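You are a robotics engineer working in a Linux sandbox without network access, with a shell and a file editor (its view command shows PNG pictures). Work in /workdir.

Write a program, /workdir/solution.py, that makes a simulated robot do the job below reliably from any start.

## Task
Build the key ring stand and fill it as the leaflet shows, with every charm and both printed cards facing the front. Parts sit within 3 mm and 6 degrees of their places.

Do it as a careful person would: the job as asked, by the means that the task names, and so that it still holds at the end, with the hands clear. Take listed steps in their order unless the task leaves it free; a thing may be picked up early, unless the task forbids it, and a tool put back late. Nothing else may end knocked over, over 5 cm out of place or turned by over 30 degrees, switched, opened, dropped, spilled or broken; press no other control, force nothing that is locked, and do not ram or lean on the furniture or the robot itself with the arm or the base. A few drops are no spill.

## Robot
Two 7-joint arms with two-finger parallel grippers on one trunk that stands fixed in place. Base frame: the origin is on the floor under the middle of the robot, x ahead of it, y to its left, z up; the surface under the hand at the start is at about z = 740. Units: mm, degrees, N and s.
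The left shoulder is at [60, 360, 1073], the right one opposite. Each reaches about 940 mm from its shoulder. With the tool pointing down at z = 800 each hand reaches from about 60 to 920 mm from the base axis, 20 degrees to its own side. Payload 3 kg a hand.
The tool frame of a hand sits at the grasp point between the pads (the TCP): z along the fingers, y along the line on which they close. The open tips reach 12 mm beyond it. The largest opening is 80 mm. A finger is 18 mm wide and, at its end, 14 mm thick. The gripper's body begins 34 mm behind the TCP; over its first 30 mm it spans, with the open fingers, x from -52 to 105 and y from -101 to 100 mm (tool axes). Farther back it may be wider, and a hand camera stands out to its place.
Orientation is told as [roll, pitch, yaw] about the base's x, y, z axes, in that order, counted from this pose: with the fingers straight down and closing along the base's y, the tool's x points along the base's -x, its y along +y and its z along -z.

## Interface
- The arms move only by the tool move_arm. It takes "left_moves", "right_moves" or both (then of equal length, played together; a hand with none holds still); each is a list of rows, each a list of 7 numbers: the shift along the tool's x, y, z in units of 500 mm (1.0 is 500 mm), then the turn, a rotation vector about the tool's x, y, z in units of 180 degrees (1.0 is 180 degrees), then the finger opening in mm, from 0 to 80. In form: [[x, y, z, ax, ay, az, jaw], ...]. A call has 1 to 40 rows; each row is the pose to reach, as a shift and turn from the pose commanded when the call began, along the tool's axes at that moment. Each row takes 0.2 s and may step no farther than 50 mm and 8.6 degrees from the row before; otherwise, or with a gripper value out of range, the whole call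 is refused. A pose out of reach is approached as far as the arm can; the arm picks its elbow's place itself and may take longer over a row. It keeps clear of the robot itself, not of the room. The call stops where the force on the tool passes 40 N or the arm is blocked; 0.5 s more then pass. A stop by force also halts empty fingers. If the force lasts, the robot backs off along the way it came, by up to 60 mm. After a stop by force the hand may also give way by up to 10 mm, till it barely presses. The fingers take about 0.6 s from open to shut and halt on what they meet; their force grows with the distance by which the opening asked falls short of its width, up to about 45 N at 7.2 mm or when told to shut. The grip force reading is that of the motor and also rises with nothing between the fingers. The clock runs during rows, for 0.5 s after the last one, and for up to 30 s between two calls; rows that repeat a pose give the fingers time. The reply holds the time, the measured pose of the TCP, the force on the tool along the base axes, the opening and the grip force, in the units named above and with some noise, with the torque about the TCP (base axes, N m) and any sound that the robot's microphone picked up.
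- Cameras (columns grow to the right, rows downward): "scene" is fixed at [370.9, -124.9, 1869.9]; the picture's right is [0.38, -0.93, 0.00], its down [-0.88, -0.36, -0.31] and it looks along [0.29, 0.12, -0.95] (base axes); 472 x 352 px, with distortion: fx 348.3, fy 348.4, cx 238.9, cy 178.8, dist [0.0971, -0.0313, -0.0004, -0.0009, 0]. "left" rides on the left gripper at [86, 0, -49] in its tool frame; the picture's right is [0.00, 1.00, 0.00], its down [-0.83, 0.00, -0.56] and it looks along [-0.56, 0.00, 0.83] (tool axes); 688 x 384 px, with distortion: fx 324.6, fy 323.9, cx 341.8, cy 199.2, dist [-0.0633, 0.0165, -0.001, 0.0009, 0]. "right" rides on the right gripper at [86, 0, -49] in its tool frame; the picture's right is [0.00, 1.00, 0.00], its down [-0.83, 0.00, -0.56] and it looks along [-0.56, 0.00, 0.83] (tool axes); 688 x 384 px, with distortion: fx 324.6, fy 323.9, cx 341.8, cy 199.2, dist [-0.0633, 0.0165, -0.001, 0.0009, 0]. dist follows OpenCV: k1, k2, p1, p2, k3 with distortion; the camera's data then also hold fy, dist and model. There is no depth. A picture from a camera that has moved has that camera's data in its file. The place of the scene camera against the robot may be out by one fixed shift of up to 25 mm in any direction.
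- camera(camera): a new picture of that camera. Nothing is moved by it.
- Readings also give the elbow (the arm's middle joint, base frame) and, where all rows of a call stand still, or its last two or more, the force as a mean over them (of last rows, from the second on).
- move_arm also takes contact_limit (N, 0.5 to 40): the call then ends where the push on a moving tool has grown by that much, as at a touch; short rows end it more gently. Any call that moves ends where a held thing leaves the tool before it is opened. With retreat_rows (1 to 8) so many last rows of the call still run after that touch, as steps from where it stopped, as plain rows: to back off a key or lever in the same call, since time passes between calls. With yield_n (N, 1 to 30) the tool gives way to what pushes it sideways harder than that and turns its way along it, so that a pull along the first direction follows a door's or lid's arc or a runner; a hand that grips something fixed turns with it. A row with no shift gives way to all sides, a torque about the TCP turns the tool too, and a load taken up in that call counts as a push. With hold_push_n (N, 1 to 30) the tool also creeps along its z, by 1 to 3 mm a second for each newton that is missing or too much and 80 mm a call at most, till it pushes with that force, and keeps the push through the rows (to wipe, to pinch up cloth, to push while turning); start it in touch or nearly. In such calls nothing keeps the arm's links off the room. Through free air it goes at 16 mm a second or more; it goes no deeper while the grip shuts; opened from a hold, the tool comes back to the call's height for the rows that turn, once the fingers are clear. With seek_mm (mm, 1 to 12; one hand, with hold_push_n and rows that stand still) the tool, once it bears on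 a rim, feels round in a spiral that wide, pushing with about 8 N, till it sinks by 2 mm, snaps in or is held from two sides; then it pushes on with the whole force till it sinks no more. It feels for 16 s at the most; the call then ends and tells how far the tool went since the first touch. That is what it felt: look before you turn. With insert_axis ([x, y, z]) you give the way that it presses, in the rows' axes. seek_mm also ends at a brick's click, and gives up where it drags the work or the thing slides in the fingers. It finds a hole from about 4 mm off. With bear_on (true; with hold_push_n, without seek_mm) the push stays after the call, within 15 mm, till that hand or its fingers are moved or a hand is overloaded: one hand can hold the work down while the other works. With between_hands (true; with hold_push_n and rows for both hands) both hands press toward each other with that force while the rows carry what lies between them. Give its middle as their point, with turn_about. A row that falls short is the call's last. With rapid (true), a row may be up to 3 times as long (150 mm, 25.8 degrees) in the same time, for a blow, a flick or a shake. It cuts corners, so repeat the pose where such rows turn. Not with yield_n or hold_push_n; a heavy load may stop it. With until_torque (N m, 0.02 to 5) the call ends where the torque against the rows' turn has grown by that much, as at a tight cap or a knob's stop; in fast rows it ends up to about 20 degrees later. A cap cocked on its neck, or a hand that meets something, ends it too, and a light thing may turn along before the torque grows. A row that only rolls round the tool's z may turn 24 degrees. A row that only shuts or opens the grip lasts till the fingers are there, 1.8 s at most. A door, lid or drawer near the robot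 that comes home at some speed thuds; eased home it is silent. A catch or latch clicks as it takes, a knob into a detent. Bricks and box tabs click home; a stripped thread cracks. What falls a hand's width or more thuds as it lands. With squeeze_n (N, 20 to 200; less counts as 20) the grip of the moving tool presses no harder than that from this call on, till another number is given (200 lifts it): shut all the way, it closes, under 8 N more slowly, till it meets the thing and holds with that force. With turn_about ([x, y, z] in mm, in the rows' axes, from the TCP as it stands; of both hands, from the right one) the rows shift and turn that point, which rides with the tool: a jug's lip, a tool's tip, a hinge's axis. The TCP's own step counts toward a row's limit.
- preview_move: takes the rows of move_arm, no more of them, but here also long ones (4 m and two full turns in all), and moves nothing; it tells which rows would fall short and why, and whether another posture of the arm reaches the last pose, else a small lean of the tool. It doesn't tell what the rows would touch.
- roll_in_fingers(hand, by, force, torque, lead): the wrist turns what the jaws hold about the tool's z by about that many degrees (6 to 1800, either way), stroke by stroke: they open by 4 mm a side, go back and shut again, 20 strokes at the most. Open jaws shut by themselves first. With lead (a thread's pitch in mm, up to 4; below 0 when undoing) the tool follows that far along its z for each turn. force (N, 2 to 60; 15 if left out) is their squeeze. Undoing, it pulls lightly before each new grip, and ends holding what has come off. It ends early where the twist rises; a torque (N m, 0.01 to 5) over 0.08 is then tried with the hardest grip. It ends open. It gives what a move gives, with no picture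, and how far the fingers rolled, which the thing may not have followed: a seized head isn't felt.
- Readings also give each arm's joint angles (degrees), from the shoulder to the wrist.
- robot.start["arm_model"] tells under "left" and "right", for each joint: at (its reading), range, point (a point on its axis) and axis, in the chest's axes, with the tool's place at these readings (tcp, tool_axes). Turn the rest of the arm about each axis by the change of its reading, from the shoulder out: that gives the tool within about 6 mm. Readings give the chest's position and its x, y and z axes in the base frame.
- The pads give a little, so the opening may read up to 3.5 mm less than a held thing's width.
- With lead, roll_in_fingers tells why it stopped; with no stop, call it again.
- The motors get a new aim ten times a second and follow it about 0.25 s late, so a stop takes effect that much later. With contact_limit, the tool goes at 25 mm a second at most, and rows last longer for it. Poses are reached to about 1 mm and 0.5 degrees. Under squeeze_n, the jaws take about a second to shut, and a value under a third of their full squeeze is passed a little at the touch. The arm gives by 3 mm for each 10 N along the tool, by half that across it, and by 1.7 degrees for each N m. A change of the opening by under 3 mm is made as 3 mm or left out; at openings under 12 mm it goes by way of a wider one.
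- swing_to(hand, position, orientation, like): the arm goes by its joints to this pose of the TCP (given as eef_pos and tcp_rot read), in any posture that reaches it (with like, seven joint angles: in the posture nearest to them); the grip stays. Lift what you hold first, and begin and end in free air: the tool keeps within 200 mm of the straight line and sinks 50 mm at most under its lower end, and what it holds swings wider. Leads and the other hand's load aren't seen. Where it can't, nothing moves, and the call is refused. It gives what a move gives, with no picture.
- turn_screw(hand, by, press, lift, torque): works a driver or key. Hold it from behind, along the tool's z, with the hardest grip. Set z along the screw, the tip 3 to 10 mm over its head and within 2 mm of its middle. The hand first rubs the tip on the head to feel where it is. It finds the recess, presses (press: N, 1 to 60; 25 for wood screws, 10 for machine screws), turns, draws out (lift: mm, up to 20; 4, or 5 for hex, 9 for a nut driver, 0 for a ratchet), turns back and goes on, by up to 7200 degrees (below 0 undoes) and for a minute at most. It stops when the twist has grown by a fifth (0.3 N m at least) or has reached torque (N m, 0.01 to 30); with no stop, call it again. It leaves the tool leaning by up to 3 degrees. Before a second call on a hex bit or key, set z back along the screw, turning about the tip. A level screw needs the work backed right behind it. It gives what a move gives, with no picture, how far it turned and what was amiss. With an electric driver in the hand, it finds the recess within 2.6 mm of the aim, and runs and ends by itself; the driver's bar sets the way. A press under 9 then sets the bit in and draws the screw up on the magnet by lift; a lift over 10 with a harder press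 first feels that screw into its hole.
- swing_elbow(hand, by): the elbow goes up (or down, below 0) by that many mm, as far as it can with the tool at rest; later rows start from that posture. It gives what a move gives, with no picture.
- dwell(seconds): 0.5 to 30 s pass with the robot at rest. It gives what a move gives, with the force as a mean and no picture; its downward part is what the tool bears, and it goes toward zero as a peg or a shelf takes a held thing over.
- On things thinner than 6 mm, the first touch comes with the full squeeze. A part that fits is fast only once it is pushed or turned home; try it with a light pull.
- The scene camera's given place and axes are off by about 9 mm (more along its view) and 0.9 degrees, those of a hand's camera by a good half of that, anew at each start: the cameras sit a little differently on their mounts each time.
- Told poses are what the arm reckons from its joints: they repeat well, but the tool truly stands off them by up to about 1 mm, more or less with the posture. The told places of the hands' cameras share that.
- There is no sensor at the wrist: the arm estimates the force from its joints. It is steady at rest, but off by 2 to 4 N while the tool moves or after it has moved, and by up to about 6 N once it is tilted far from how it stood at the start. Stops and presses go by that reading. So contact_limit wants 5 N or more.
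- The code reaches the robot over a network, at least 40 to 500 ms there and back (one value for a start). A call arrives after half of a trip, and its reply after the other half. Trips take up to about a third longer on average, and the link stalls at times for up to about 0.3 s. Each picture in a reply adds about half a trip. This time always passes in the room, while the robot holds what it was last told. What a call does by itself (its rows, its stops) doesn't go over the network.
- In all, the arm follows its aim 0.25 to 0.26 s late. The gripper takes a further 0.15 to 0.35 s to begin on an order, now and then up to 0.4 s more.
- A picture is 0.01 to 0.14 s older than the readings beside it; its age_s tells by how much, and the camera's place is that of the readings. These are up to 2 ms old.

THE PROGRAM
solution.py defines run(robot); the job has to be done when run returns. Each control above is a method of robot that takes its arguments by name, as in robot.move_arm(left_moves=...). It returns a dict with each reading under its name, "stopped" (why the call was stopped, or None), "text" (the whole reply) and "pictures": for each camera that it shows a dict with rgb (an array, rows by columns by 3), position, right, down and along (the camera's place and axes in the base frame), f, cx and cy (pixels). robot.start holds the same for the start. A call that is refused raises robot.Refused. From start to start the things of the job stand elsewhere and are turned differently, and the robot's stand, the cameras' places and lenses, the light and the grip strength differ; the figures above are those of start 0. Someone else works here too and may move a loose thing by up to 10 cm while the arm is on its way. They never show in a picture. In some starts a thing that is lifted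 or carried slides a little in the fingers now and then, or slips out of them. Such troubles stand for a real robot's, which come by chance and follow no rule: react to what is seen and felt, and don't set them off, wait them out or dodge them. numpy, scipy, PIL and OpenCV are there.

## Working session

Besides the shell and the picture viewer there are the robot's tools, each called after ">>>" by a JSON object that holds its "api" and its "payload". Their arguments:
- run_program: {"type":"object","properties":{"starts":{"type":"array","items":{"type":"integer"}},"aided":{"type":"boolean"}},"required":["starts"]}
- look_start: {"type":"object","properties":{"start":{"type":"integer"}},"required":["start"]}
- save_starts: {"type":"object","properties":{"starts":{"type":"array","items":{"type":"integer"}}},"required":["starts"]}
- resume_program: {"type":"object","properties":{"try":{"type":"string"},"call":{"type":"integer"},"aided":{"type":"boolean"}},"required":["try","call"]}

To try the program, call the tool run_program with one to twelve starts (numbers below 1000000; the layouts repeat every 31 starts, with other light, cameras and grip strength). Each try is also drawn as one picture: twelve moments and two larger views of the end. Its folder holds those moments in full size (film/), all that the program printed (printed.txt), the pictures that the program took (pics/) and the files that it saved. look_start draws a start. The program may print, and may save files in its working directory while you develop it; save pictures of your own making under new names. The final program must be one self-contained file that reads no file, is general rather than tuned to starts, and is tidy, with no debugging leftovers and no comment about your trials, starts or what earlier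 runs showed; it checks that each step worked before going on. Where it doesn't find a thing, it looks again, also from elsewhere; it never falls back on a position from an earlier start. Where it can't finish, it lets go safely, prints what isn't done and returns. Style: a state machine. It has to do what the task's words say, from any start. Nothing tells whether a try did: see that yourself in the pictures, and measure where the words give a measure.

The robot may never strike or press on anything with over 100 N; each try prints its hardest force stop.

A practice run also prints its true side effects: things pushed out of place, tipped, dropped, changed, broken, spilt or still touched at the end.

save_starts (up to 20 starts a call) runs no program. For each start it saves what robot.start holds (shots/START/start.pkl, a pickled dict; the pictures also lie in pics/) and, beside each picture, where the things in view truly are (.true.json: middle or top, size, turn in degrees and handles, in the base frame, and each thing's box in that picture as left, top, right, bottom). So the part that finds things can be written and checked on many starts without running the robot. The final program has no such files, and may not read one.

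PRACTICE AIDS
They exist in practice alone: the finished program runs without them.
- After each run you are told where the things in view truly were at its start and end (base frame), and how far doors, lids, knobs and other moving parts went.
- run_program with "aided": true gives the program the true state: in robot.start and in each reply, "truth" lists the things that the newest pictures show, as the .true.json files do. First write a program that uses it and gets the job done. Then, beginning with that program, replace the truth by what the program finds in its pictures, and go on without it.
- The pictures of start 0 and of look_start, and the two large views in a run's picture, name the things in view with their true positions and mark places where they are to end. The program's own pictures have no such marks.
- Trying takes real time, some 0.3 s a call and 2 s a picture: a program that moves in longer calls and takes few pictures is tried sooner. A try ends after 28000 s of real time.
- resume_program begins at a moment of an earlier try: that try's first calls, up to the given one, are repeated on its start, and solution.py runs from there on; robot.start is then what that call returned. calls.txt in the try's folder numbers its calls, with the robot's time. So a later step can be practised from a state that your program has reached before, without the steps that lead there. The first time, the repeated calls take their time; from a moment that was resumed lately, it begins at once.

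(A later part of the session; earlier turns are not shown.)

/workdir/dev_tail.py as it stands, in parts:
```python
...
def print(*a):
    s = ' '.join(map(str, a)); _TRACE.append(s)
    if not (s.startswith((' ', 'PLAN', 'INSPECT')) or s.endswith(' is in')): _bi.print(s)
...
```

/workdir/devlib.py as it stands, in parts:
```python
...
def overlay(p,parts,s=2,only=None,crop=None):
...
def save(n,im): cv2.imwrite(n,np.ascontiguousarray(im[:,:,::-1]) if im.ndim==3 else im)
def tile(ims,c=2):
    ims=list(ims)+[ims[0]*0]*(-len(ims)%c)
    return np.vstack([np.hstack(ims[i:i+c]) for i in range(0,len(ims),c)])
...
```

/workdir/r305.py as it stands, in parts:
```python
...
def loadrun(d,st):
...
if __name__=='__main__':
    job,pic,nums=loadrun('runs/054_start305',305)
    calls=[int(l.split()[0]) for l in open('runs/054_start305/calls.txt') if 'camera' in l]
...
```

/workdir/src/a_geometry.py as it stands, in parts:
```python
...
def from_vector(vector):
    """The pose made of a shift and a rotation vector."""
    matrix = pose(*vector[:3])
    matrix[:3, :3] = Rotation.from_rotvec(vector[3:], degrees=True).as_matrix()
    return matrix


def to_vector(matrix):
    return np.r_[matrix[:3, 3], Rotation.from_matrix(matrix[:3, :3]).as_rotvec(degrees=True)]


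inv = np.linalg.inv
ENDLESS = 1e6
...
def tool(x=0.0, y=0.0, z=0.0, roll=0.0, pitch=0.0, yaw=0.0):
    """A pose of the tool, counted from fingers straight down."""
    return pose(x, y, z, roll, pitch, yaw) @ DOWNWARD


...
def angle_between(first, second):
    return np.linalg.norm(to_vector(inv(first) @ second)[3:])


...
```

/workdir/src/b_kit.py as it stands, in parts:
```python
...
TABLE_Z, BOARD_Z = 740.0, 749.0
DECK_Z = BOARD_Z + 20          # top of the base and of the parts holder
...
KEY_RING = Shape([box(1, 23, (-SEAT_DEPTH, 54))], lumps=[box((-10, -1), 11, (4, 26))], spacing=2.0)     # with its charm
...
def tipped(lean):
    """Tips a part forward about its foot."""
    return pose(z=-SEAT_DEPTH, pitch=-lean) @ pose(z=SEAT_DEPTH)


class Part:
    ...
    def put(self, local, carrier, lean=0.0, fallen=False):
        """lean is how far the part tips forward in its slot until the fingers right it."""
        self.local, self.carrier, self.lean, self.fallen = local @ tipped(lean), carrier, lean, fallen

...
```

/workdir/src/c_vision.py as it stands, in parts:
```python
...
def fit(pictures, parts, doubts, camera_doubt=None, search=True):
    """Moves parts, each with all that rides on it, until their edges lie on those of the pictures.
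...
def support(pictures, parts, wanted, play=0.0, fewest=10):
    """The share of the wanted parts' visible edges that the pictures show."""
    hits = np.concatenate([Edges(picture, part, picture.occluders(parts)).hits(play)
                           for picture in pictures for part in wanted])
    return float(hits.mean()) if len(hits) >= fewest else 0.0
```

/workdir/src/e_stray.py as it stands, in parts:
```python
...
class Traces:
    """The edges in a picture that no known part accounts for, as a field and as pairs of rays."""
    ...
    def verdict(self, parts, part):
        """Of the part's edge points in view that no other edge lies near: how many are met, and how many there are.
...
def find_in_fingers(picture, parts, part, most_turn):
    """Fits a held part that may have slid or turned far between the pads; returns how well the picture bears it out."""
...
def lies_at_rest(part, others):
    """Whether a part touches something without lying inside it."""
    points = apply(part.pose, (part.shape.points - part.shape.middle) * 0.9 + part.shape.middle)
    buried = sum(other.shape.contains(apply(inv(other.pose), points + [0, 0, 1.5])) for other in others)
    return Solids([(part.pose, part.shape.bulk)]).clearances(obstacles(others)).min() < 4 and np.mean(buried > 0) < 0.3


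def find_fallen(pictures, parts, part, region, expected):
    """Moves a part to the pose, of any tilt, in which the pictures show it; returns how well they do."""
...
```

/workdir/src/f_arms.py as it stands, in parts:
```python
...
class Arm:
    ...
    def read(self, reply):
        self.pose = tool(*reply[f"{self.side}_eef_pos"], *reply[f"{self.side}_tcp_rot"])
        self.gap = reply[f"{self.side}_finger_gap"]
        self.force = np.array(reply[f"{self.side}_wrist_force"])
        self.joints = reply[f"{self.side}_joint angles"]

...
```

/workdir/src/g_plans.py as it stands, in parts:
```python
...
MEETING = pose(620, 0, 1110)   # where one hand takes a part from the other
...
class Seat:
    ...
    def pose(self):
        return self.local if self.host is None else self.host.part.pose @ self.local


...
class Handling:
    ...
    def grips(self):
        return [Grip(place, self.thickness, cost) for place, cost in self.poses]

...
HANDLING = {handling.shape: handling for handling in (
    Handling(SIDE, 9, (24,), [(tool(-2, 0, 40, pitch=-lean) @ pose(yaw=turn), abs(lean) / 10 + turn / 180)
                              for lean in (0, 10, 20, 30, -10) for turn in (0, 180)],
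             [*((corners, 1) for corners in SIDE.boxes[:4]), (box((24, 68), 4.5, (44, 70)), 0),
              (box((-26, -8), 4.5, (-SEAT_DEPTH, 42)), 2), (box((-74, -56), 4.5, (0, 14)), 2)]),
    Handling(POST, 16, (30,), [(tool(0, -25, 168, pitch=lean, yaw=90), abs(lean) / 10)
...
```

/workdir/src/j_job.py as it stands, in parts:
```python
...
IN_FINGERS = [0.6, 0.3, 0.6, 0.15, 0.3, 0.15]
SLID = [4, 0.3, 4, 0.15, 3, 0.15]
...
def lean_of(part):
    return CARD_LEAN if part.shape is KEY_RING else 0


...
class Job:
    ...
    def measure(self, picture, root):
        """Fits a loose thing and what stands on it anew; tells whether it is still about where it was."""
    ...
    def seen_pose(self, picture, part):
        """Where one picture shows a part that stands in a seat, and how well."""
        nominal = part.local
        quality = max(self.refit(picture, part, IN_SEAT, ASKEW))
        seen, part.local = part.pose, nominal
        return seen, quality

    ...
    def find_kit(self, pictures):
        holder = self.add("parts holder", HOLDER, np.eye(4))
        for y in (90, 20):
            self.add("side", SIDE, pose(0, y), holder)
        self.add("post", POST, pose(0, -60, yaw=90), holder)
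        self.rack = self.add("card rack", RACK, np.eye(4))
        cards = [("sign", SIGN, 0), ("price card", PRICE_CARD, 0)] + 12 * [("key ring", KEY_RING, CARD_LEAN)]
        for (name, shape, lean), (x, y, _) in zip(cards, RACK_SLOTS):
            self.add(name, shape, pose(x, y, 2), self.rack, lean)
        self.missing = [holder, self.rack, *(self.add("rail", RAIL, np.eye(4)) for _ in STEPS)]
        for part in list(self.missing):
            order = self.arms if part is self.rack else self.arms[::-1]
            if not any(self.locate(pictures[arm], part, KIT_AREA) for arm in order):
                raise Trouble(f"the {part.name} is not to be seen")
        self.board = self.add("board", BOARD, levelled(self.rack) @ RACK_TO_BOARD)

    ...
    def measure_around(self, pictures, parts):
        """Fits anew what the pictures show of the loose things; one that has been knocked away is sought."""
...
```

View /workdir/v/x.png

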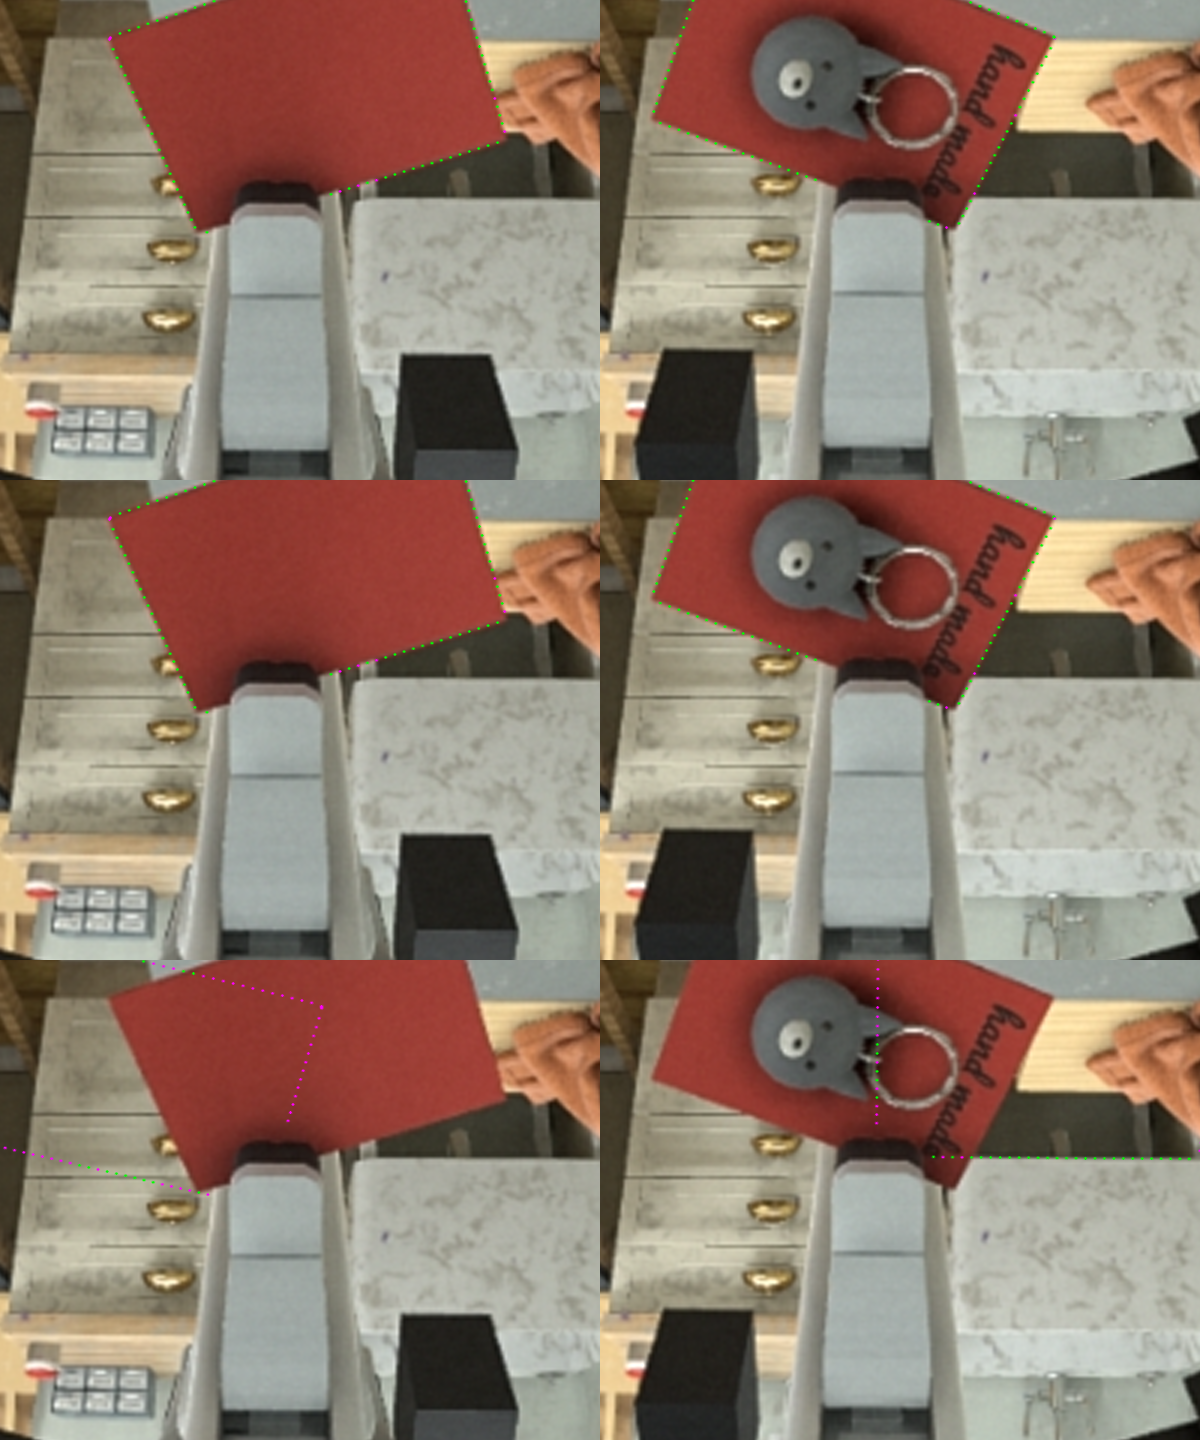

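```bash
cd /workdir; cat > r305b.py <<'E'
from r305 import *
job,pic,nums=loadrun('runs/054_start305',305)
arm=job.right
reds=[p for p in job.parts if p.name=='red']
part=reds[0]
shown = MEETING @ tool(y=60 * arm.sign, roll=-50 * arm.sign)
for gi in (6,7):
    grip=HANDLING[KEY_RING].grips[gi]
    arm.grasp.local=np.eye(4);part.put(inv(grip.pose),arm.grasp)
    for n,spin in((450,0),(453,180)):
        arm.pose=shown@pose(yaw=spin);arm.gap=1.5
        p=pic(n,watched=(arm,))
        q=find_in_fingers(p,[part],part,96)
        print(gi,n,round(q,2),to_vector(arm.grasp.local))
# state of the stand
job.base.local=pose(661,-6,DECK_Z)
used=[part]
want=['right side','post','left side','rail 1','rail 2','rail 3','sign','price card','white key ring in row 1','red key ring in row 1','yellow key ring in row 1','blue key ring in row 1','red key ring in row 2']
for lab in want:
    seat=[s for s in job.seats if s.label==lab][0]
    c=[p for p in job.parts if p.name==seat.wants and p not in used];c=min(c,key=lambda p:p.pose[0,3]);used.append(c)
    c.put(seat.local,seat.host.part,lean_of(c));seat.part=c
seat=[s for s in job.seats if s.label=='red key ring in row 3'][0]
part.put(seat.local,seat.host.part,lean_of(part))
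p=pic(471);print(job.measure(p,job.base),to_vector(job.base.pose))
seen,q=job.seen_pose(p,part);print('front',q,to_vector(inv(part.pose)@seen))
expected=[seat.pose@tipped(lean_of(part))]
part.put(part.pose,None,fallen=True)
others=[o for o in job.parts if o is not part]
part.local=pose(z=-ENDLESS)
P=[pic(n) for n in (476,480,485,488)]
job.measure_around(P,others)
spot=expected[0][:2,3];reach=132
region = np.array([[*(spot - reach), TABLE_Z - 12], [*(spot + reach), 1000]])
t=time.time()
print(find_fallen(P,job.parts,part,region,expected),to_vector(inv(expected[0])@part.pose),lies_at_rest(part,others),time.time()-t)
traces=[Traces(q,others) for q in P]
print([t.verdict(job.parts,part) for t in traces])
save('v/x.png',tile([overlay(q,job.parts,s=1) for q in P]+[overlay(p,job.parts,s=1)],2))
for r in (-15,15):
  part.local=expected[0]@pose(z=6,roll=r)
  fit(P,job.parts,{part:[1.5,1.5,1.5,2,2,2]})
  print(r,to_vector(inv(expected[0])@part.pose),support(P,job.parts,[part]),lies_at_rest(part,others),[t.verdict(job.parts,part) for t in traces])
E
time python r305b.py
```

```text
6 450 0.92 [-0.55  0.06 -0.84 -0.01 -0.12 -0.  ]
6 453 0.96 [ 2.1   0.19  0.69 -0.02  2.33 -0.01]
7 450 0.92 [-0.55  0.06 -0.84 -0.01 -0.12 -0.  ]
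7 453 0.96 [ 2.1   0.19  0.69 -0.02  2.33 -0.01]
True [658.8   -6.14 769.19  -0.05   0.02  -0.2 ]
front 0.43902439024390244 [ 0.16 -0.56  2.37  1.75  0.2  -0.01]
0.3751987281399046 [ 3.38  0.11  1.4  -0.52  1.79 -0.08] True 5.9448535442352295
[array([30., 99.]), array([ 40.5, 116. ]), array([47.5, 99.5]), array([0., 0.])]
-15 [ -1.29  -0.13   4.83 -15.76  -4.75  -0.08] 0.352112676056338 True [array([14.5, 55.5]), array([ 48.5, 103. ]), array([11.5, 96.5]), array([0., 0.])]
15 [ 3.74  2.5   6.13 14.58  0.41 -0.15] 0.9172413793103448 True [array([54. , 67.5]), array([113., 124.]), array([67. , 77.5]), array([0., 0.])]
real	0m27.758s
user	0m34.410s
sys	0m0.991s
```

View /workdir/v/x.png

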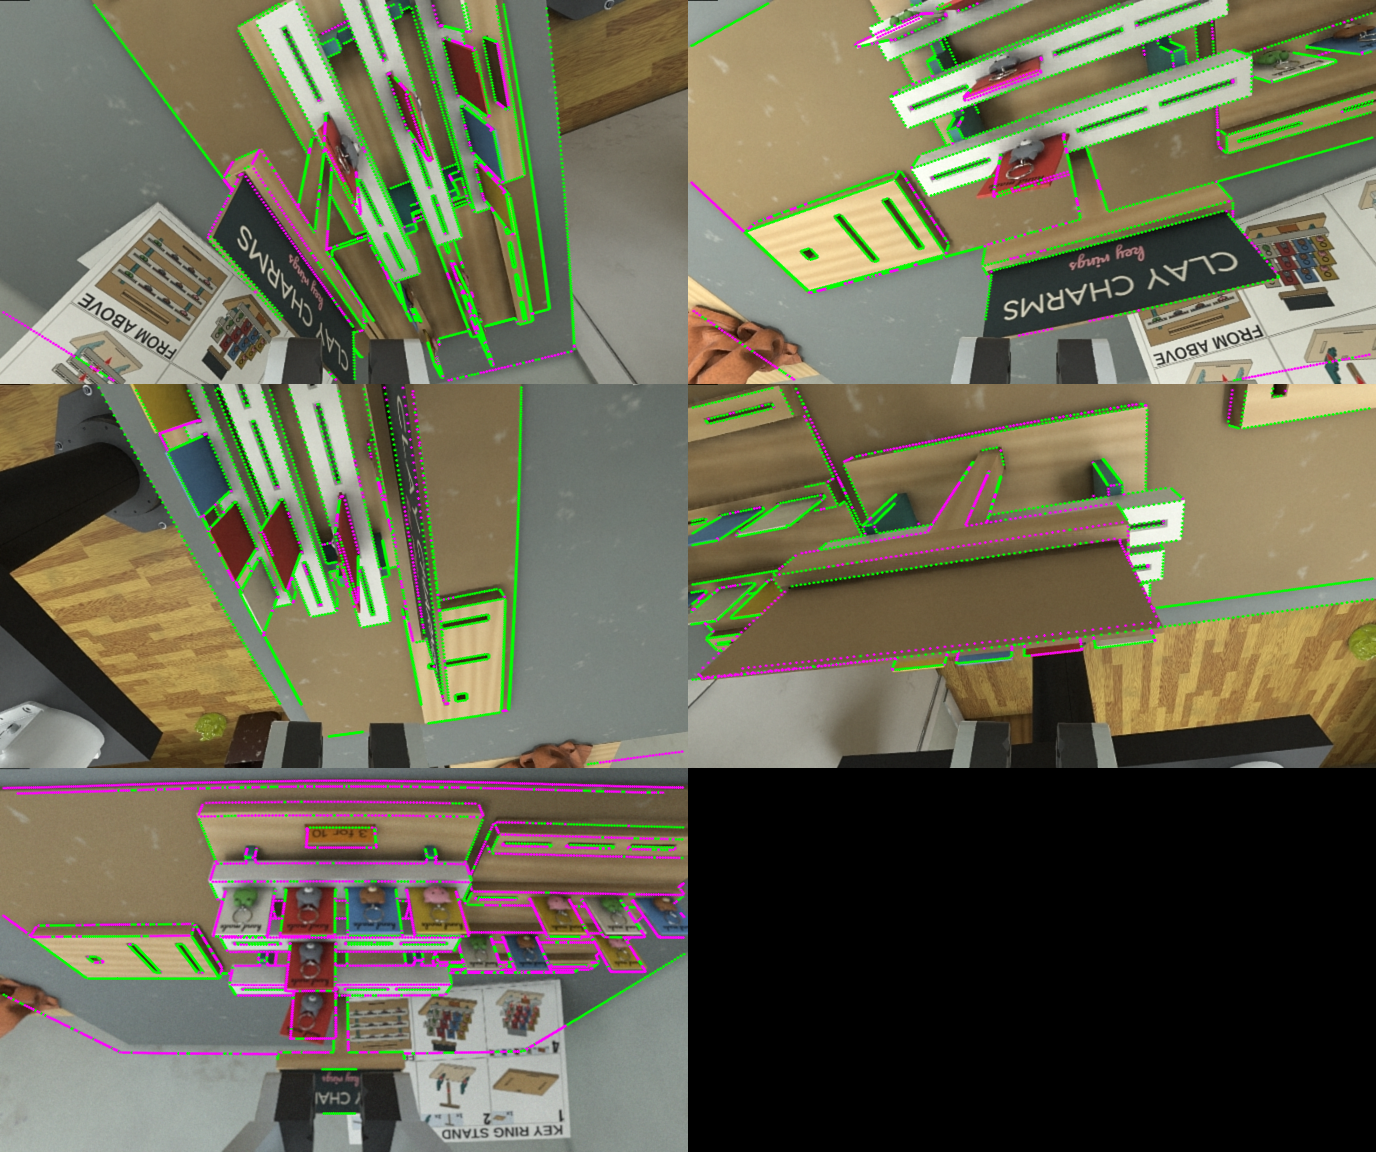

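```bash
cd /workdir; python - <<'E'
s=open('r305b.py').read()
head=s[:s.index("part.put(seat.local,seat.host.part,lean_of(part))")].replace("for gi in (6,7):","for gi in ():")
open('r305s.py','w').write(head)
E
cat > r305c.py <<'E'
exec(open('r305s.py').read())
ims=[]
for n,g0 in ((445,np.zeros(6)),(461,np.array([.8,.12,-.07,0,1.1,0]))):
    p=pic(n,gap=1.5)
    gi=min((6,7),key=lambda k:angle_between(seat.pose@HANDLING[KEY_RING].grips[k].pose,arm.pose))
    grip=HANDLING[KEY_RING].grips[gi]
    arm.grasp.local=from_vector(g0);part.put(inv(grip.pose),arm.grasp)
    print(n,gi,job.measure(p,job.base),to_vector(job.base.pose))
    seen,q=job.seen_pose(p,seat.host.part);print(' rail',q,to_vector(inv(seat.host.part.pose)@seen))
    for doubt,search in ((IN_FINGERS,False),(SLID,True)):
        arm.grasp.local=from_vector(g0)
        fit([p],job.parts,{arm.grasp:doubt},search=search)
        print(' grasp',support([p],job.parts,[part]),to_vector(arm.grasp.local),'card vs seat',to_vector(inv(seen@seat.local)@part.pose))
        ims.append(overlay(p,job.parts,s=4,crop=(280,80,410,384)))
save('v/x.png',np.hstack(ims)[::-1,::-1])
E
time python r305c.py; sed -n '/^HANDLING/,/^}/p' src/g_plans.py; sed -n '/^def transfers/,/^def /p' src/g_plans.py;  sed -n '/^def pick_ups/,/^def /p' src/g_plans.py; sed -n 20,75p src/b_kit.py
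```

```text
445 7 True [659.67  -6.69 768.7    0.02   0.     0.01]
 rail 0.8920863309352518 [-0.11  0.36  0.24  0.12  0.02 -0.03]
 grasp 0.7307692307692307 [-0.06 -0.62 -0.13  0.02  0.01 -0.05] card vs seat [ 0.72  0.37 27.64 -0.27  0.27  0.19]
 grasp 0.7884615384615384 [ 1.47 -0.6   0.36  0.02  0.25 -0.05] card vs seat [ 0.75  1.52 29.02 -0.03  0.27  0.19]
461 7 True [659.88  -6.75 768.8    0.02  -0.04   0.03]
 rail 0.8533333333333334 [-0.11  0.29  0.2   0.1   0.   -0.03]
 grasp 0.7884615384615384 [ 1.12 -0.61  0.36  0.04  1.07 -0.06] card vs seat [ 0.87  0.3  28.08  0.17 -0.15  0.33]
 grasp 0.8269230769230769 [ 3.07 -0.62 -0.6   0.03  2.23 -0.06] card vs seat [ 0.85  0.89 30.8   1.33 -0.15  0.33]
HANDLING = {handling.shape: handling for handling in (
    Handling(SIDE, 9, (24,), [(tool(-2, 0, 40, pitch=-lean) @ pose(yaw=turn), abs(lean) / 10 + turn / 180)
                              for lean in (0, 10, 20, 30, -10) for turn in (0, 180)],
             [*((corners, 1) for corners in SIDE.boxes[:4]), (box((24, 68), 4.5, (44, 70)), 0),
              (box((-26, -8), 4.5, (-SEAT_DEPTH, 42)), 2), (box((-74, -56), 4.5, (0, 14)), 2)]),
    Handling(POST, 16, (30,), [(tool(0, -25, 168, pitch=lean, yaw=90), abs(lean) / 10)
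                               for lean in (0, -10, -20, -30, 10)],
             [(POST.boxes[0], 0), (POST.boxes[0], 1), (POST.boxes[1], 0), (POST.boxes[1], 2)],
             turns=(0, 180), circles=(3.0, 4.5, 6.0)),
    Handling(RAIL, 26, (38, 31), [(grip, cost + extra) for z, extra in ((-6, 0), (1, 2)) for grip, cost
                                  in edge_grips([(0, 0), (30, 0.5), (55, 1), (80, 1.5), (104, 2), (112, 4)], z)],
             [(RAIL.boxes[0], 0), (RAIL.boxes[0], 2)], turns=(0, 180)),
    Handling(SIGN, 2, (14,), edge_grips([(0, 0), (20, 0.5), (40, 1)], 42)
             + leaning_grips((20, 40, 15, 1.5), (10, 40, 32, 2.5)), [(SIGN.boxes[0], 0)]),
    Handling(PRICE_CARD, 2, (14,), edge_grips([(0, 0), (15, 1)], 29)
             + leaning_grips((15, 27, 15, 1.5), (18, 25, 30, 2.5)), [(PRICE_CARD.boxes[0], 0)]),
    Handling(KEY_RING, 2, (14,), edge_grips([(0, 0), (11, 0.5)], 52.5) + leaning_grips((27, 39, 70, 2)),
             [(KEY_RING.boxes[0], 0)],
             knob_grips=[Grip(pose(-15, 0, 15, roll=angle) @ pose(z=aside, pitch=90), 22,
                              2 + abs(angle) / 90 + abs(aside) / 4)
                         for angle in range(-180, 180, 10) for aside in (0, -5.5, 5.5)]))}


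@dataclass
class Plan:
    """One errand: an arm takes a part by a grip, then sets it in a seat or drags its carrier along."""
    arm: Arm
    part: Part
    grip: Grip
    opening: float
    turn: float = 0.0
    seat: Seat = None
    drag: list = None
    sweep: tuple = ()          # the poses by which the hand stands up a card that it has pinched at a slant
    attempts: int = 0
    examined: bool = False

    @property
    def handling(self):
        return HANDLING[self.part.shape]

    @property
    def hold(self):
        """The pose of the tool in the part's frame as it is before the turn."""
        return pose(yaw=self.turn) @ self.grip.pose

    @property
    def taking(self):
        return self.sweep[-1] if self.sweep else self.part.upright @ self.hold

    @property
    def entry(self):
        return self.sweep[0] if self.sweep else self.taking

    @property
    def key(self):
        return self.arm, self.part, self.grip, self.turn

    def stations(self):
        """The poses that the hand has to reach with open and with shut fingers."""
        opened, shut = [], []
        if not self.part.held:
            opened += [backed_off(self.entry, by) for by in (GRAZE if self.sweep else 0, 15, 30)]
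            shut += [*self.sweep[2::2], raised(self.taking, SEAT_DEPTH + HOVER)]
        if self.seat:
            seated = raised(self.seat.pose @ self.grip.pose, self.seat.drop)
            opened += [seated, backed_off(seated, 15)]
            shut += [raised(seated, self.seat.depth + HOVER)]
        return opened, shut


class Push(Plan):
    """An errand without a grip: the finger tips slide a card along, by the poses of the sweep."""

    @property
    def length(self):
        return distance_between(self.sweep[0], self.sweep[-1])

    @property
    def key(self):
        return self.part, self.turn, self.opening

    def stations(self):
        return [raised(self.sweep[0], by) for by in (15, 30)], [raised(place, 3) for place in self.sweep]


def lies_low(target):
    """Whether the tool is so nearly level that the wrist has to roll over."""
    return bool(target[2, 2] > -0.3 or (target[2, 2] > -0.75 and target[0, 2] > 0.3))


def backed_off(target, by):
    return target @ pose(z=-by)


def obstacles(parts, *without):
    return Solids([(part.pose, part.shape.bulk) for part in parts
                   if not any(part.rides_on(other) for other in without)])


def room(solids, targets, gap, load=()):
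    """The clearance of the hand, and of the (pose in the hand, boxes) of its load, at each pose."""
    bodies = [(np.eye(4), hand_boxes(gap)), *load]
    hands = Solids([(target @ local, boxes) for target in targets for local, boxes in bodies])
    return hands.clearances(solids).reshape(len(targets), -1).min(1)


def merit(clearance, margin, cost):
    """How good a plan is; minus infinity where it cannot be done."""
    if clearance < 1.5 or margin < 3:
        return -np.inf
    return min(clearance, 6) + min(margin, 18) / 4 - cost


def best_plan(parts, options, failed):
    """The best of the (plan, cost) options that can be done, or None; those that have failed come last."""
    best, best_merit, solids = None, -np.inf, cache(lambda part: obstacles(parts, part))
    for plan, cost in options:
        opened, shut = plan.stations()
        margin = min(plan.arm.margin(target) for target in opened + shut)
        cost += np.linalg.norm(opened[0][:2, 3] - plan.arm.shoulder[:2]) / 1000
        cost += 5 * failed.count(plan.key) if failed.count(plan.key) < 3 else np.inf
        if merit(np.inf, margin, cost) > best_merit:
            clearance = min(*room(solids(plan.part), opened, plan.opening),
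                            *room(solids(plan.part), shut, plan.grip.width))
            if plan.part.fallen and tilt(opened[0] @ DOWNWARD) > 20 and merit(clearance, margin, cost) > best_merit:
                cost += plan.arm.strain(raised(opened[-1], OVER_LOW), opened[0])
            if merit(clearance, margin, cost) > best_merit:
                best, best_merit = plan, merit(clearance, margin, cost)
    return best


def transfers(arms, offered, seats):
    """The options for bringing one of the offered parts into one of the seats by a usual grip."""
    for part in offered:
        handling = HANDLING[part.shape]
        for arm, seat, (rank, opening), turn, grip in itertools.product(
                arms, seats, enumerate(handling.openings), handling.turns, handling.grips):
            yield Plan(arm, part, grip, opening, turn, seat), grip.cost + 5 * rank


def pick_ups(arms, parts, part):
    """The options for taking a fallen part by any grip at all."""
    solids = obstacles(parts, part)
    for grip in HANDLING[part.shape].free_grips:
        taking = part.pose @ grip.pose
        if taking[2, 2] < 0.3 and room(solids, [taking], grip.width + 5)[0] > 1.5:
            for arm, (spare, cost) in itertools.product(arms, ((12, 0), (6, 1))):
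                yield Plan(arm, part, grip, grip.width + spare), grip.cost + cost + tilt(taking @ DOWNWARD) / 45


def scoops(arms, parts, card):
    """The options for a card that lies too flat: pinched at a slant, it swings into line as its edge rises."""
    corners, solids = card.shape.boxes[0], obstacles(parts, card)
    half, up = np.ptp(corners, axis=0) / 2, np.sign(card.pose[2, 0]) * np.eye(3)[0]
    for outward in (*np.eye(3)[1:], *-np.eye(3)[1:]):
        edge = frame_of(corners.mean(0) + outward * half - up, up, -outward)
        length, span = 2 * np.abs(outward) @ half, np.abs(edge[:3, 0]) @ half - 8
        lying = card.pose @ edge
        askew = np.degrees(np.arcsin(lying[2, 0]))
        for slant, aside, twist, turn in itertools.product(
                (20, 30, 38, STEEPEST), np.linspace(-span, span, 7), np.array([0, -18, 18]) - askew, (0, 180)):
            def gap(lifted, bite):
                angle = np.radians(slant - lifted)
                return bite * np.tan(angle) + 2 / np.cos(angle)

            def hand(lifted, bite):
                return (lying @ pose(z=length, roll=lifted) @ pose(aside, 0, -length, roll=slant - lifted)
                        @ pose(0, gap(lifted, bite) / 2, pitch=twist) @ pose(z=bite - 12, yaw=turn))

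            bite = next((bite for bite in (7, 5.5, 4, 3, 2) if hand(0, bite)[2, 2] < -0.4
                         and room(solids, [backed_off(hand(0, bite), GRAZE)], gap(0, bite) + 10)[0] > 1.5), None)
            if bite:
                sweep = tuple(hand(lifted, bite) for lifted in np.linspace(0, slant, slant // 8 + 2))
                grip = Grip(edge @ pose(aside, 1, pitch=twist) @ pose(z=bite - 12, yaw=turn), 2, 0)
                cost = 16 / bite + (slant / 30) ** 2 + abs(aside) / span + abs(twist) / 12 + length / 60
                yield from ((Plan(arm, card, grip, gap(0, bite) + 10, sweep=sweep), cost) for arm in arms)


def slides(card, solids, rack, edge):
    """Direction, length and cost of the ways by which a card gets to the table's front edge, or to a free lane there.

    On the rack it keeps to its trough and stops as it tips over the end; from on top, it then leans there.
    """
    (front, right, low), (back, left, high) = Solids([(raised(card.pose, 1.5), card.shape.bulk)]).bounds()
    to_go = min(Solids([(card.pose, card.shape.bulk)]).centre[:, 0].min() - KEPT, front + JUT) - edge
    lane = box((edge, back), (right - 6, left + 6), (low, high))
    x, y, z = apply(inv(rack.pose), card.middle)
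    on_rack = abs(x) < RACK_ROWS[-1] and abs(y) < RACK_END and z > -13
    for angle in heading(rack.pose) + np.array([-90, 90]) if on_rack else (0, -20, 20, -45, 45, -75, 75, -90, 90):
        way = -pose(yaw=angle)[:3, 0]
        tipping = RACK_END + 5 - y * np.sign(way[1]) if on_rack else ENDLESS
        lengths = np.arange(0, min(max(to_go, 1) / max(-way[0], 0.01), 600), 2.0)
        shifts, rests = [pose(*(length * way)) for length in lengths], to_go + lengths * way[0]
        slid = Solids([(raised(shift @ card.pose, 1.5), card.shape.bulk) for shift in shifts])
        clearances = slid.clearances(solids).reshape(len(shifts), -1).min(1)
        free = np.logical_and.accumulate(clearances > min(clearances[0], 0) - 2)
        leads_on = (rests < 3) | (Solids([(shift, [lane]) for shift in shifts]).clearances(solids) > 0)
        if on_rack:
            leads_on = (lengths > tipping) & (leads_on | (z > -3))
        costs = np.where(free & leads_on, rests / 40 + lengths / 200 + (rests >= 3), np.inf)
        if costs.argmin() > 1:
            length = lengths[costs.argmin()]
            length -= 20 * (length > 45 and rests[costs.argmin()] < 3)      # the last stretch is measured anew
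            square = np.abs(way @ card.pose[:3, 1:3]).max() > 0.97           # one that lies askew soon slips off
            yield angle, min(length, tipping, LONGEST_PUSH if square else LONGEST_PUSH / 2), costs.min()


def pushes(arms, parts, card, rack, edge):
    """The options for pushing a card with the finger tips, which should meet it on both sides of its middle."""
    itself, behind = Solids([(card.pose, card.shape.bulk)]), np.arange(90, 0, -1.5)
    rim, (low, high) = apply(card.pose, card.shape.points), np.array(itself.bounds())[:, 2]
    for (angle, length, cost), floor, (yaw, gap), (lean, slant) in itertools.product(
            slides(card, obstacles(parts, card), rack, edge), [floor for floor in FLOORS if low - 6 < floor < high - 1],
            ((0, 16), (180, 16), (0, 0), (180, 0), (90, 0), (-90, 0), (None, 0)), PUSH_LEANS):
        yaw = -angle if yaw is None else yaw       # square to the table instead of to the way
        way, across = -pose(yaw=angle)[:3, 0], pose(yaw=angle)[:3, 1]
        hand = pose(yaw=angle) @ pose(roll=slant * np.sign(angle or 1), pitch=-lean) @ tool(yaw=yaw)
        fingers = hand_boxes(gap)[:6]
        hand = pose(*(card.middle - 12 * hand[:3, 2])[:2], floor - Solids([(hand, fingers)]).bounds()[0][2]) @ hand
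        near = [arm for arm in arms if arm.margin(hand) > 0]
        rear, tips = rim[(rim - card.middle) @ way < 0], Solids([(raised(pose(*(-100 * way)) @ hand, 0.6), fingers)])
        for aside in (0, -4, 4, -8, 8) if near else ():
            met = (rear[tips.hide(rear - aside * across, card.middle - ENDLESS * way)] - card.middle) @ across
            straddle = min(met.max(initial=0), -met.min(initial=0))
            if straddle > 2:
                start = pose(*(aside * across)) @ hand
                coming = Solids([(pose(*(-by * way)) @ raised(start, up), fingers) for by in behind for up in (1, 12)])
                touch = behind[(coming.clearances(itself).reshape(len(behind), -1).min(1) < 0).argmax()]
                sweep = [pose(*((by - touch) * way)) @ start for by in np.linspace(-7, length, 10)]
                effort = cost + 20 / straddle + np.hypot(lean, 2 * slant) / 15
                effort += max(floor - low, 0) / 4 + 12 / (high - floor)
                yield from ((Push(arm, card, Grip(np.eye(4), gap, 0), gap, angle, sweep=sweep), effort) for arm in near)


def settings(plan, seats):
    """The options for setting a held part in by the grip that it is held with, if that is like a usual one."""
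    held = inv(plan.part.pose) @ plan.arm.pose
    for seat, turn in itertools.product(seats, plan.handling.turns):
        grip = Grip(pose(yaw=-turn) @ held, plan.grip.width, 0)
        unlike = min(angle_between(grip.pose, usual.pose) for usual in plan.handling.grips)
        if unlike < 32:
            yield Plan(plan.arm, plan.part, grip, plan.handling.openings[0], turn, seat), unlike / 10


def leaves_room(hold, opening, other):
    """The clearance between a hand that comes or goes at this pose and the other plan's hand."""
    others = Solids([(other.hold, hand_boxes(gap)) for gap in (other.grip.width, other.opening)])
    return room(others, [backed_off(hold, by) for by in (0, 25, 50)], opening).min()


def plan_hand_over(giving, arms, parts, seats, failed):
    """The other hand's grip on a held part: one to set it in with, or else one that leaves room for that."""
    def apart(plan):
        return min(leaves_room(plan.hold, plan.opening, giving), leaves_room(giving.hold, giving.opening, plan))

    part, taker = giving.part, next(arm for arm in arms if arm is not giving.arm)
    options = [(plan, cost + 40 / apart(plan)) for plan, cost in transfers([taker], [part], seats) if apart(plan) > 6]
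    direct = best_plan(parts, options, failed)
    final = direct or best_plan(parts, transfers(arms, [part], seats), failed)
    if direct or not final:
        return direct
    best, best_merit = None, -np.inf
    for grip in giving.handling.free_grips:
        plan = Plan(taker, part, grip, grip.width + 12)
        cost = grip.cost + 5 * failed.count(plan.key)
        if 14 - cost > best_merit and apart(plan) > 4:
            value = min(apart(plan), 18) / 3 + np.clip(leaves_room(plan.hold, plan.opening, final), 0, 16) / 2 - cost
            best, best_merit = (plan, value) if value > best_merit else (best, best_merit)
    return best


def meetings(giving, taking):
    """Poses of a part in which both hands can hold it, each from its own side; the easiest first."""
    left, right = sorted((giving, taking), key=lambda plan: -plan.arm.sign)
    wrists = [backed_off(plan.hold, WRIST_BEHIND)[:3, 3] for plan in (left, right)]
    middle = (left.hold + right.hold)[:3, 3] / 2
    between = frame_of(middle, wrists[0] - wrists[1], (wrists[0] + wrists[1]) / 2 - middle + [1e-3, 2e-3, 3e-3])
    found = []
    for pitch, yaw, roll in itertools.product(range(-180, 180, 20), (0, -20, 20), (0, -25, 25)):
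        place = MEETING @ pose(yaw=yaw, roll=roll) @ pose(pitch=pitch) @ inv(between)
        hands = [(plan.arm, place @ backed_off(plan.hold, by)) for plan in (left, right) for by in (0, STAND_OFF)]
        if all(arm.margin(hand) > 10 and hand[0, 2] > -0.3 and hand[2, 2] < 0.3 for arm, hand in hands):
            effort = sum(hand[2, 2] - hand[0, 2] for arm, hand in hands) + abs(yaw) / 40 + abs(roll) / 3
            found.append((effort, place, hands))
    for _, place, hands in sorted(found, key=lambda entry: entry[0]):
        postures = (arm.posture(hand) for arm, hand in hands)
        if all(posture is not None and posture[5] > 20 for posture in postures):
            yield place


def plan_drag(arms, parts, handles, ways):
    """The grip on one of the handles with which their carrier gets farthest along one of the ways."""
    best, best_merit = None, -np.inf
    for part, way in itertools.product(handles, ways):
        handling, carrier = HANDLING[part.shape], part.root
        opening = handling.openings[0]
        standing, passed = obstacles(parts, part), obstacles(parts, carrier)
        for arm, grip in itertools.product(arms, handling.grips):
            taking = part.upright @ grip.pose
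            targets = [place @ inv(carrier.pose) @ taking for place in way]
            able = np.array([arm.margin(target) for target in targets]) > 5
            able &= np.abs(np.diff([arm.wrist_angle(target) for target in [taking, *targets]])) < 90
            count = np.cumprod(able).sum()
            if count and arm.margin(taking) > 5:
                count = np.cumprod(room(passed, targets[:count], opening) > 5).sum()
                value = merit(room(standing, [taking], opening)[0], arm.margin(backed_off(taking, 30)), grip.cost)
                value -= len(way) - count + 10 * (count < len(way))
                if count and value > best_merit:
                    best, best_merit = Plan(arm, part, grip, opening, drag=way[:count]), value
    return best


def level_way(*stations):
    """Level poses a short step apart through stations of (x, y, yaw)."""
    way = []
    for start, end in itertools.pairwise(np.array(stations, float)):
        count = int(np.ceil(max(np.linalg.norm(end[:2] - start[:2]) / 10, abs(end[2] - start[2]) / 4)))
        way += [pose(x, y, DECK_Z, yaw=yaw) for x, y, yaw in np.linspace(start, end, count + 1)[1:]]
    return way


def crowding(base, parts, places, wanted):
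    """For each place of the base, how badly it falls short of the wanted distance from other things."""
    others = Solids([(part.pose, part.shape.bulk) for part in parts
                     if not part.rides_on(base) and part.shape not in GROUND])
    return np.maximum(wanted - Solids([(place, BASE.boxes) for place in places]).clearances(others), 0) ** 2


def overhang(board, places):
    """For each place of the base, how far its feet come too near the front or back edge of the board."""
    feet = np.array([apply(inv(board.pose) @ place, BASE_FEET)[:, 0] for place in places])
    return np.maximum(np.abs(feet).max(1) + 10 - BOARD.boxes[0][1, 0], 0)


def building_site(base, board, parts, arm):
    """A free spot for the base, facing the robot, where the arm that brings the key rings reaches all of it."""
    spots = np.array(list(itertools.product(STAND_AT[0] + np.arange(0, 90, 5.0), np.arange(-110, 40, 5.0))))
    places = [pose(x, y, DECK_Z) for x, y in spots]
    farthest = tool(0, COLUMNS["white"] - 11, 140, yaw=-90)
    shortfall = np.maximum([15 - arm.margin(place @ farthest) for place in places], 0)
    cost = crowding(base, parts, places, 22) / 3 + np.linalg.norm((spots - STAND_AT) * [1.5, 1], axis=1)
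    return spots[(cost + 5 * shortfall + 3 * overhang(board, places)).argmin()]


def ways_to_site(base, board, parts, site):
    """The clearest way there: slide to a spot, turn on it, slide on; either way round if that is close."""
    def trouble(places):
        return crowding(base, parts, places, 10) + overhang(board, places) ** 2

    start, yaw = base.pose[:2, 3], heading(base.pose)
    spots = [start, site, *itertools.product(np.arange(680, 800, 10.0), np.arange(-110, 50, 8.0))]
    options = []
    for first in [yaw] + ([yaw - 360 * np.sign(yaw)] if abs(yaw) > 150 else []):
        turns = [pose(z=DECK_Z, yaw=angle) for angle in np.linspace(first, 0, 16)]
        turning = trouble([pose(*spot) @ turn for spot in spots for turn in turns])
        detours = [np.linalg.norm(spot - start) + np.linalg.norm(spot - site) for spot in np.array(spots)]
        promising = np.argsort(turning.reshape(len(spots), -1).sum(1) + detours)[:8]
        ways = [level_way((*start, first), (*spots[k], first), (*spots[k], 0), (*site, 0)) for k in promising]
        options.append(min(ways, key=lambda way: trouble(way).sum() + 5 * len(way)))
    return options


def plan_route(arm, parts, goal, gap):
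    """Legs that take the hand and its load to the goal over everything, no higher than need be."""
    held = [part for part in parts if part.rides_on(arm)]
    load = [(inv(arm.pose) @ part.pose, part.shape.bulk) for part in held]
    solids, start = obstacles(parts, arm), arm.aim
    ends = room(solids, [start, goal], gap, load)
    best, best_slack = None, -np.inf
    for rise in (None, 0, 20, 40, 65, 90, 120, 150, 185, 220, 260):
        corners = [] if rise is None else [
            arm.within_reach(raised(end, max(start[2, 3], goal[2, 3]) + rise - end[2, 3])) for end in (start, goal)]
        samples = [target for a, b in itertools.pairwise([start, *corners, goal]) for target in arm.between(a, b, 12)]
        gone = np.array([[np.linalg.norm((target - end)[:3, 3]) for end in (start, goal)] for target in samples])
        needed = np.minimum((ends - 1.5 + 0.2 * np.maximum(gone - 20, 0)).min(1), 20)
        slack = (room(solids, samples, gap, load) - needed).min()
        if slack > best_slack + 0.5 or slack >= 0:
            best, best_slack = corners, slack
        if slack >= 0:
            break
    corners = [corner for corner in best if min(np.linalg.norm(corner - end) for end in (start, goal)) > 0.5]
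    return [(corner, FAST) for corner in corners] + [(goal, FAST)]


def transfers(arms, offered, seats):
    """The options for bringing one of the offered parts into one of the seats by a usual grip."""
    for part in offered:
        handling = HANDLING[part.shape]
        for arm, seat, (rank, opening), turn, grip in itertools.product(
                arms, seats, enumerate(handling.openings), handling.turns, handling.grips):
            yield Plan(arm, part, grip, opening, turn, seat), grip.cost + 5 * rank


def pick_ups(arms, parts, part):
def pick_ups(arms, parts, part):
    """The options for taking a fallen part by any grip at all."""
    solids = obstacles(parts, part)
    for grip in HANDLING[part.shape].free_grips:
        taking = part.pose @ grip.pose
        if taking[2, 2] < 0.3 and room(solids, [taking], grip.width + 5)[0] > 1.5:
            for arm, (spare, cost) in itertools.product(arms, ((12, 0), (6, 1))):
                yield Plan(arm, part, grip, grip.width + spare), grip.cost + cost + tilt(taking @ DOWNWARD) / 45


def scoops(arms, parts, card):

TABLE = Shape([box((0, 900), (-1300, 0), (-30, 0))], spacing=6.0,        # counted from its front left corner
              lumps=[box((0, 900), (0, 100), (-TABLE_Z, 1500)),          # the wall, and the door in it
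                     box((-900, 0), (-25, 100), (-TABLE_Z, 1500))])
BOARD = Shape([box(165, 439, (TABLE_Z - BOARD_Z, 0))], spacing=2.0)     # the whole kit is laid out on it
GROUND = (TABLE, BOARD)
BASE = Shape([box(102, 125, (-20, 0))],
             [slot(0, 85, 81, 10), slot(0, -85, 81, 10), slot(82, 0, 17, 17), slot(-88, 0, 3.2, 61.5)])
BASE_FEET = np.array(list(itertools.product((-82.0, 82.0), (-105.0, 105.0), [-20.0])))
SIDE = Shape([box(40, 4.5, (-SEAT_DEPTH, 0))]
             + [box((max(x - 24, -68), min(x + 24, 68)), 4.5, (0, top)) for x, top in STEPS]
             + [box((x - 6, x + 6), 4.5, (top, top + 7)) for x, top in STEPS]
             + [box((x - 4, x + 4), 2.5, (top + 7, top + 9)) for x, top in STEPS], spacing=2.0)
POST = Shape([box(8, 8, (-10, 158)), box(8, 68, (158, 176))], [slot(0, 0, 2.8, 131, (164, 174.5))],
             [slot(0, 0, 5.4, 134, (174.5, 176))], lumps=[box(6, 6, (-SEAT_DEPTH, -10))], spacing=2.0)
RAIL = Shape([box(13, 120, (-24, 0))], [slot(0, y, 2.8, 47, (-SEAT_DEPTH, -1.5)) for y in COLUMNS.values()],
             [slot(0, y, 5.2, 50, (-1.5, 0)) for y in COLUMNS.values()])
SIGN = Shape([box(1, 65, (-SEAT_DEPTH, 43))], spacing=2.0)
PRICE_CARD = Shape([box(1, 30, (-SEAT_DEPTH, 24))], spacing=2.0)
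KEY_RING = Shape([box(1, 23, (-SEAT_DEPTH, 54))], lumps=[box((-10, -1), 11, (4, 26))], spacing=2.0)     # with its charm
CARDS = {SIGN: (55, 22, 34), PRICE_CARD: (24, 6, 17), KEY_RING: (18, 43, 51)}     # half width and heights of the print
HOLDER = Shape([box(60, 115, (-20, 0))], [slot(0, 90, 81, 10), slot(0, 20, 81, 10), slot(0, -60, 17, 17)])
RACK_SLOTS = [(RACK_ROWS[3], 50, 131.5), (RACK_ROWS[3], -85, 61.5),
              *((x, y, 47.5) for x in RACK_ROWS[:3] for y in RACK_COLUMNS)]
RACK = Shape([box((x - 11, x + 11), RACK_END, (-19, 0)) for x in RACK_ROWS] + [box(112.5, RACK_END, (-19, -13))],
             [slot(x, y, 3.2, length, (-10, 0)) for x, y, length in RACK_SLOTS])


def tipped(lean):
    """Tips a part forward about its foot."""
    return pose(z=-SEAT_DEPTH, pitch=-lean) @ pose(z=SEAT_DEPTH)


class Part:
    """A thing that lies loose (no carrier), sits in another thing, or is held by an arm."""

    def __init__(self, name, shape, local, carrier=None, lean=0.0):
        self.name, self.shape = name, shape
        self.origin = None     # the seat or place that it was last taken from
        self.misses = 0        # tries that failed to take it as it lies
        self.refound = 0       # searches that found it since it was last made out from close by
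        self.put(local, carrier, lean)

    def put(self, local, carrier, lean=0.0, fallen=False):
        """lean is how far the part tips forward in its slot until the fingers right it."""
        self.local, self.carrier, self.lean, self.fallen = local @ tipped(lean), carrier, lean, fallen

    @property
    def upright(self):
        return self.pose @ tipped(-self.lean)

    @property
    def pose(self):
        return self.local if self.carrier is None else self.carrier.pose @ self.local

    @property
real	0m15.439s
user	0m19.760s
sys	0m0.615s
```

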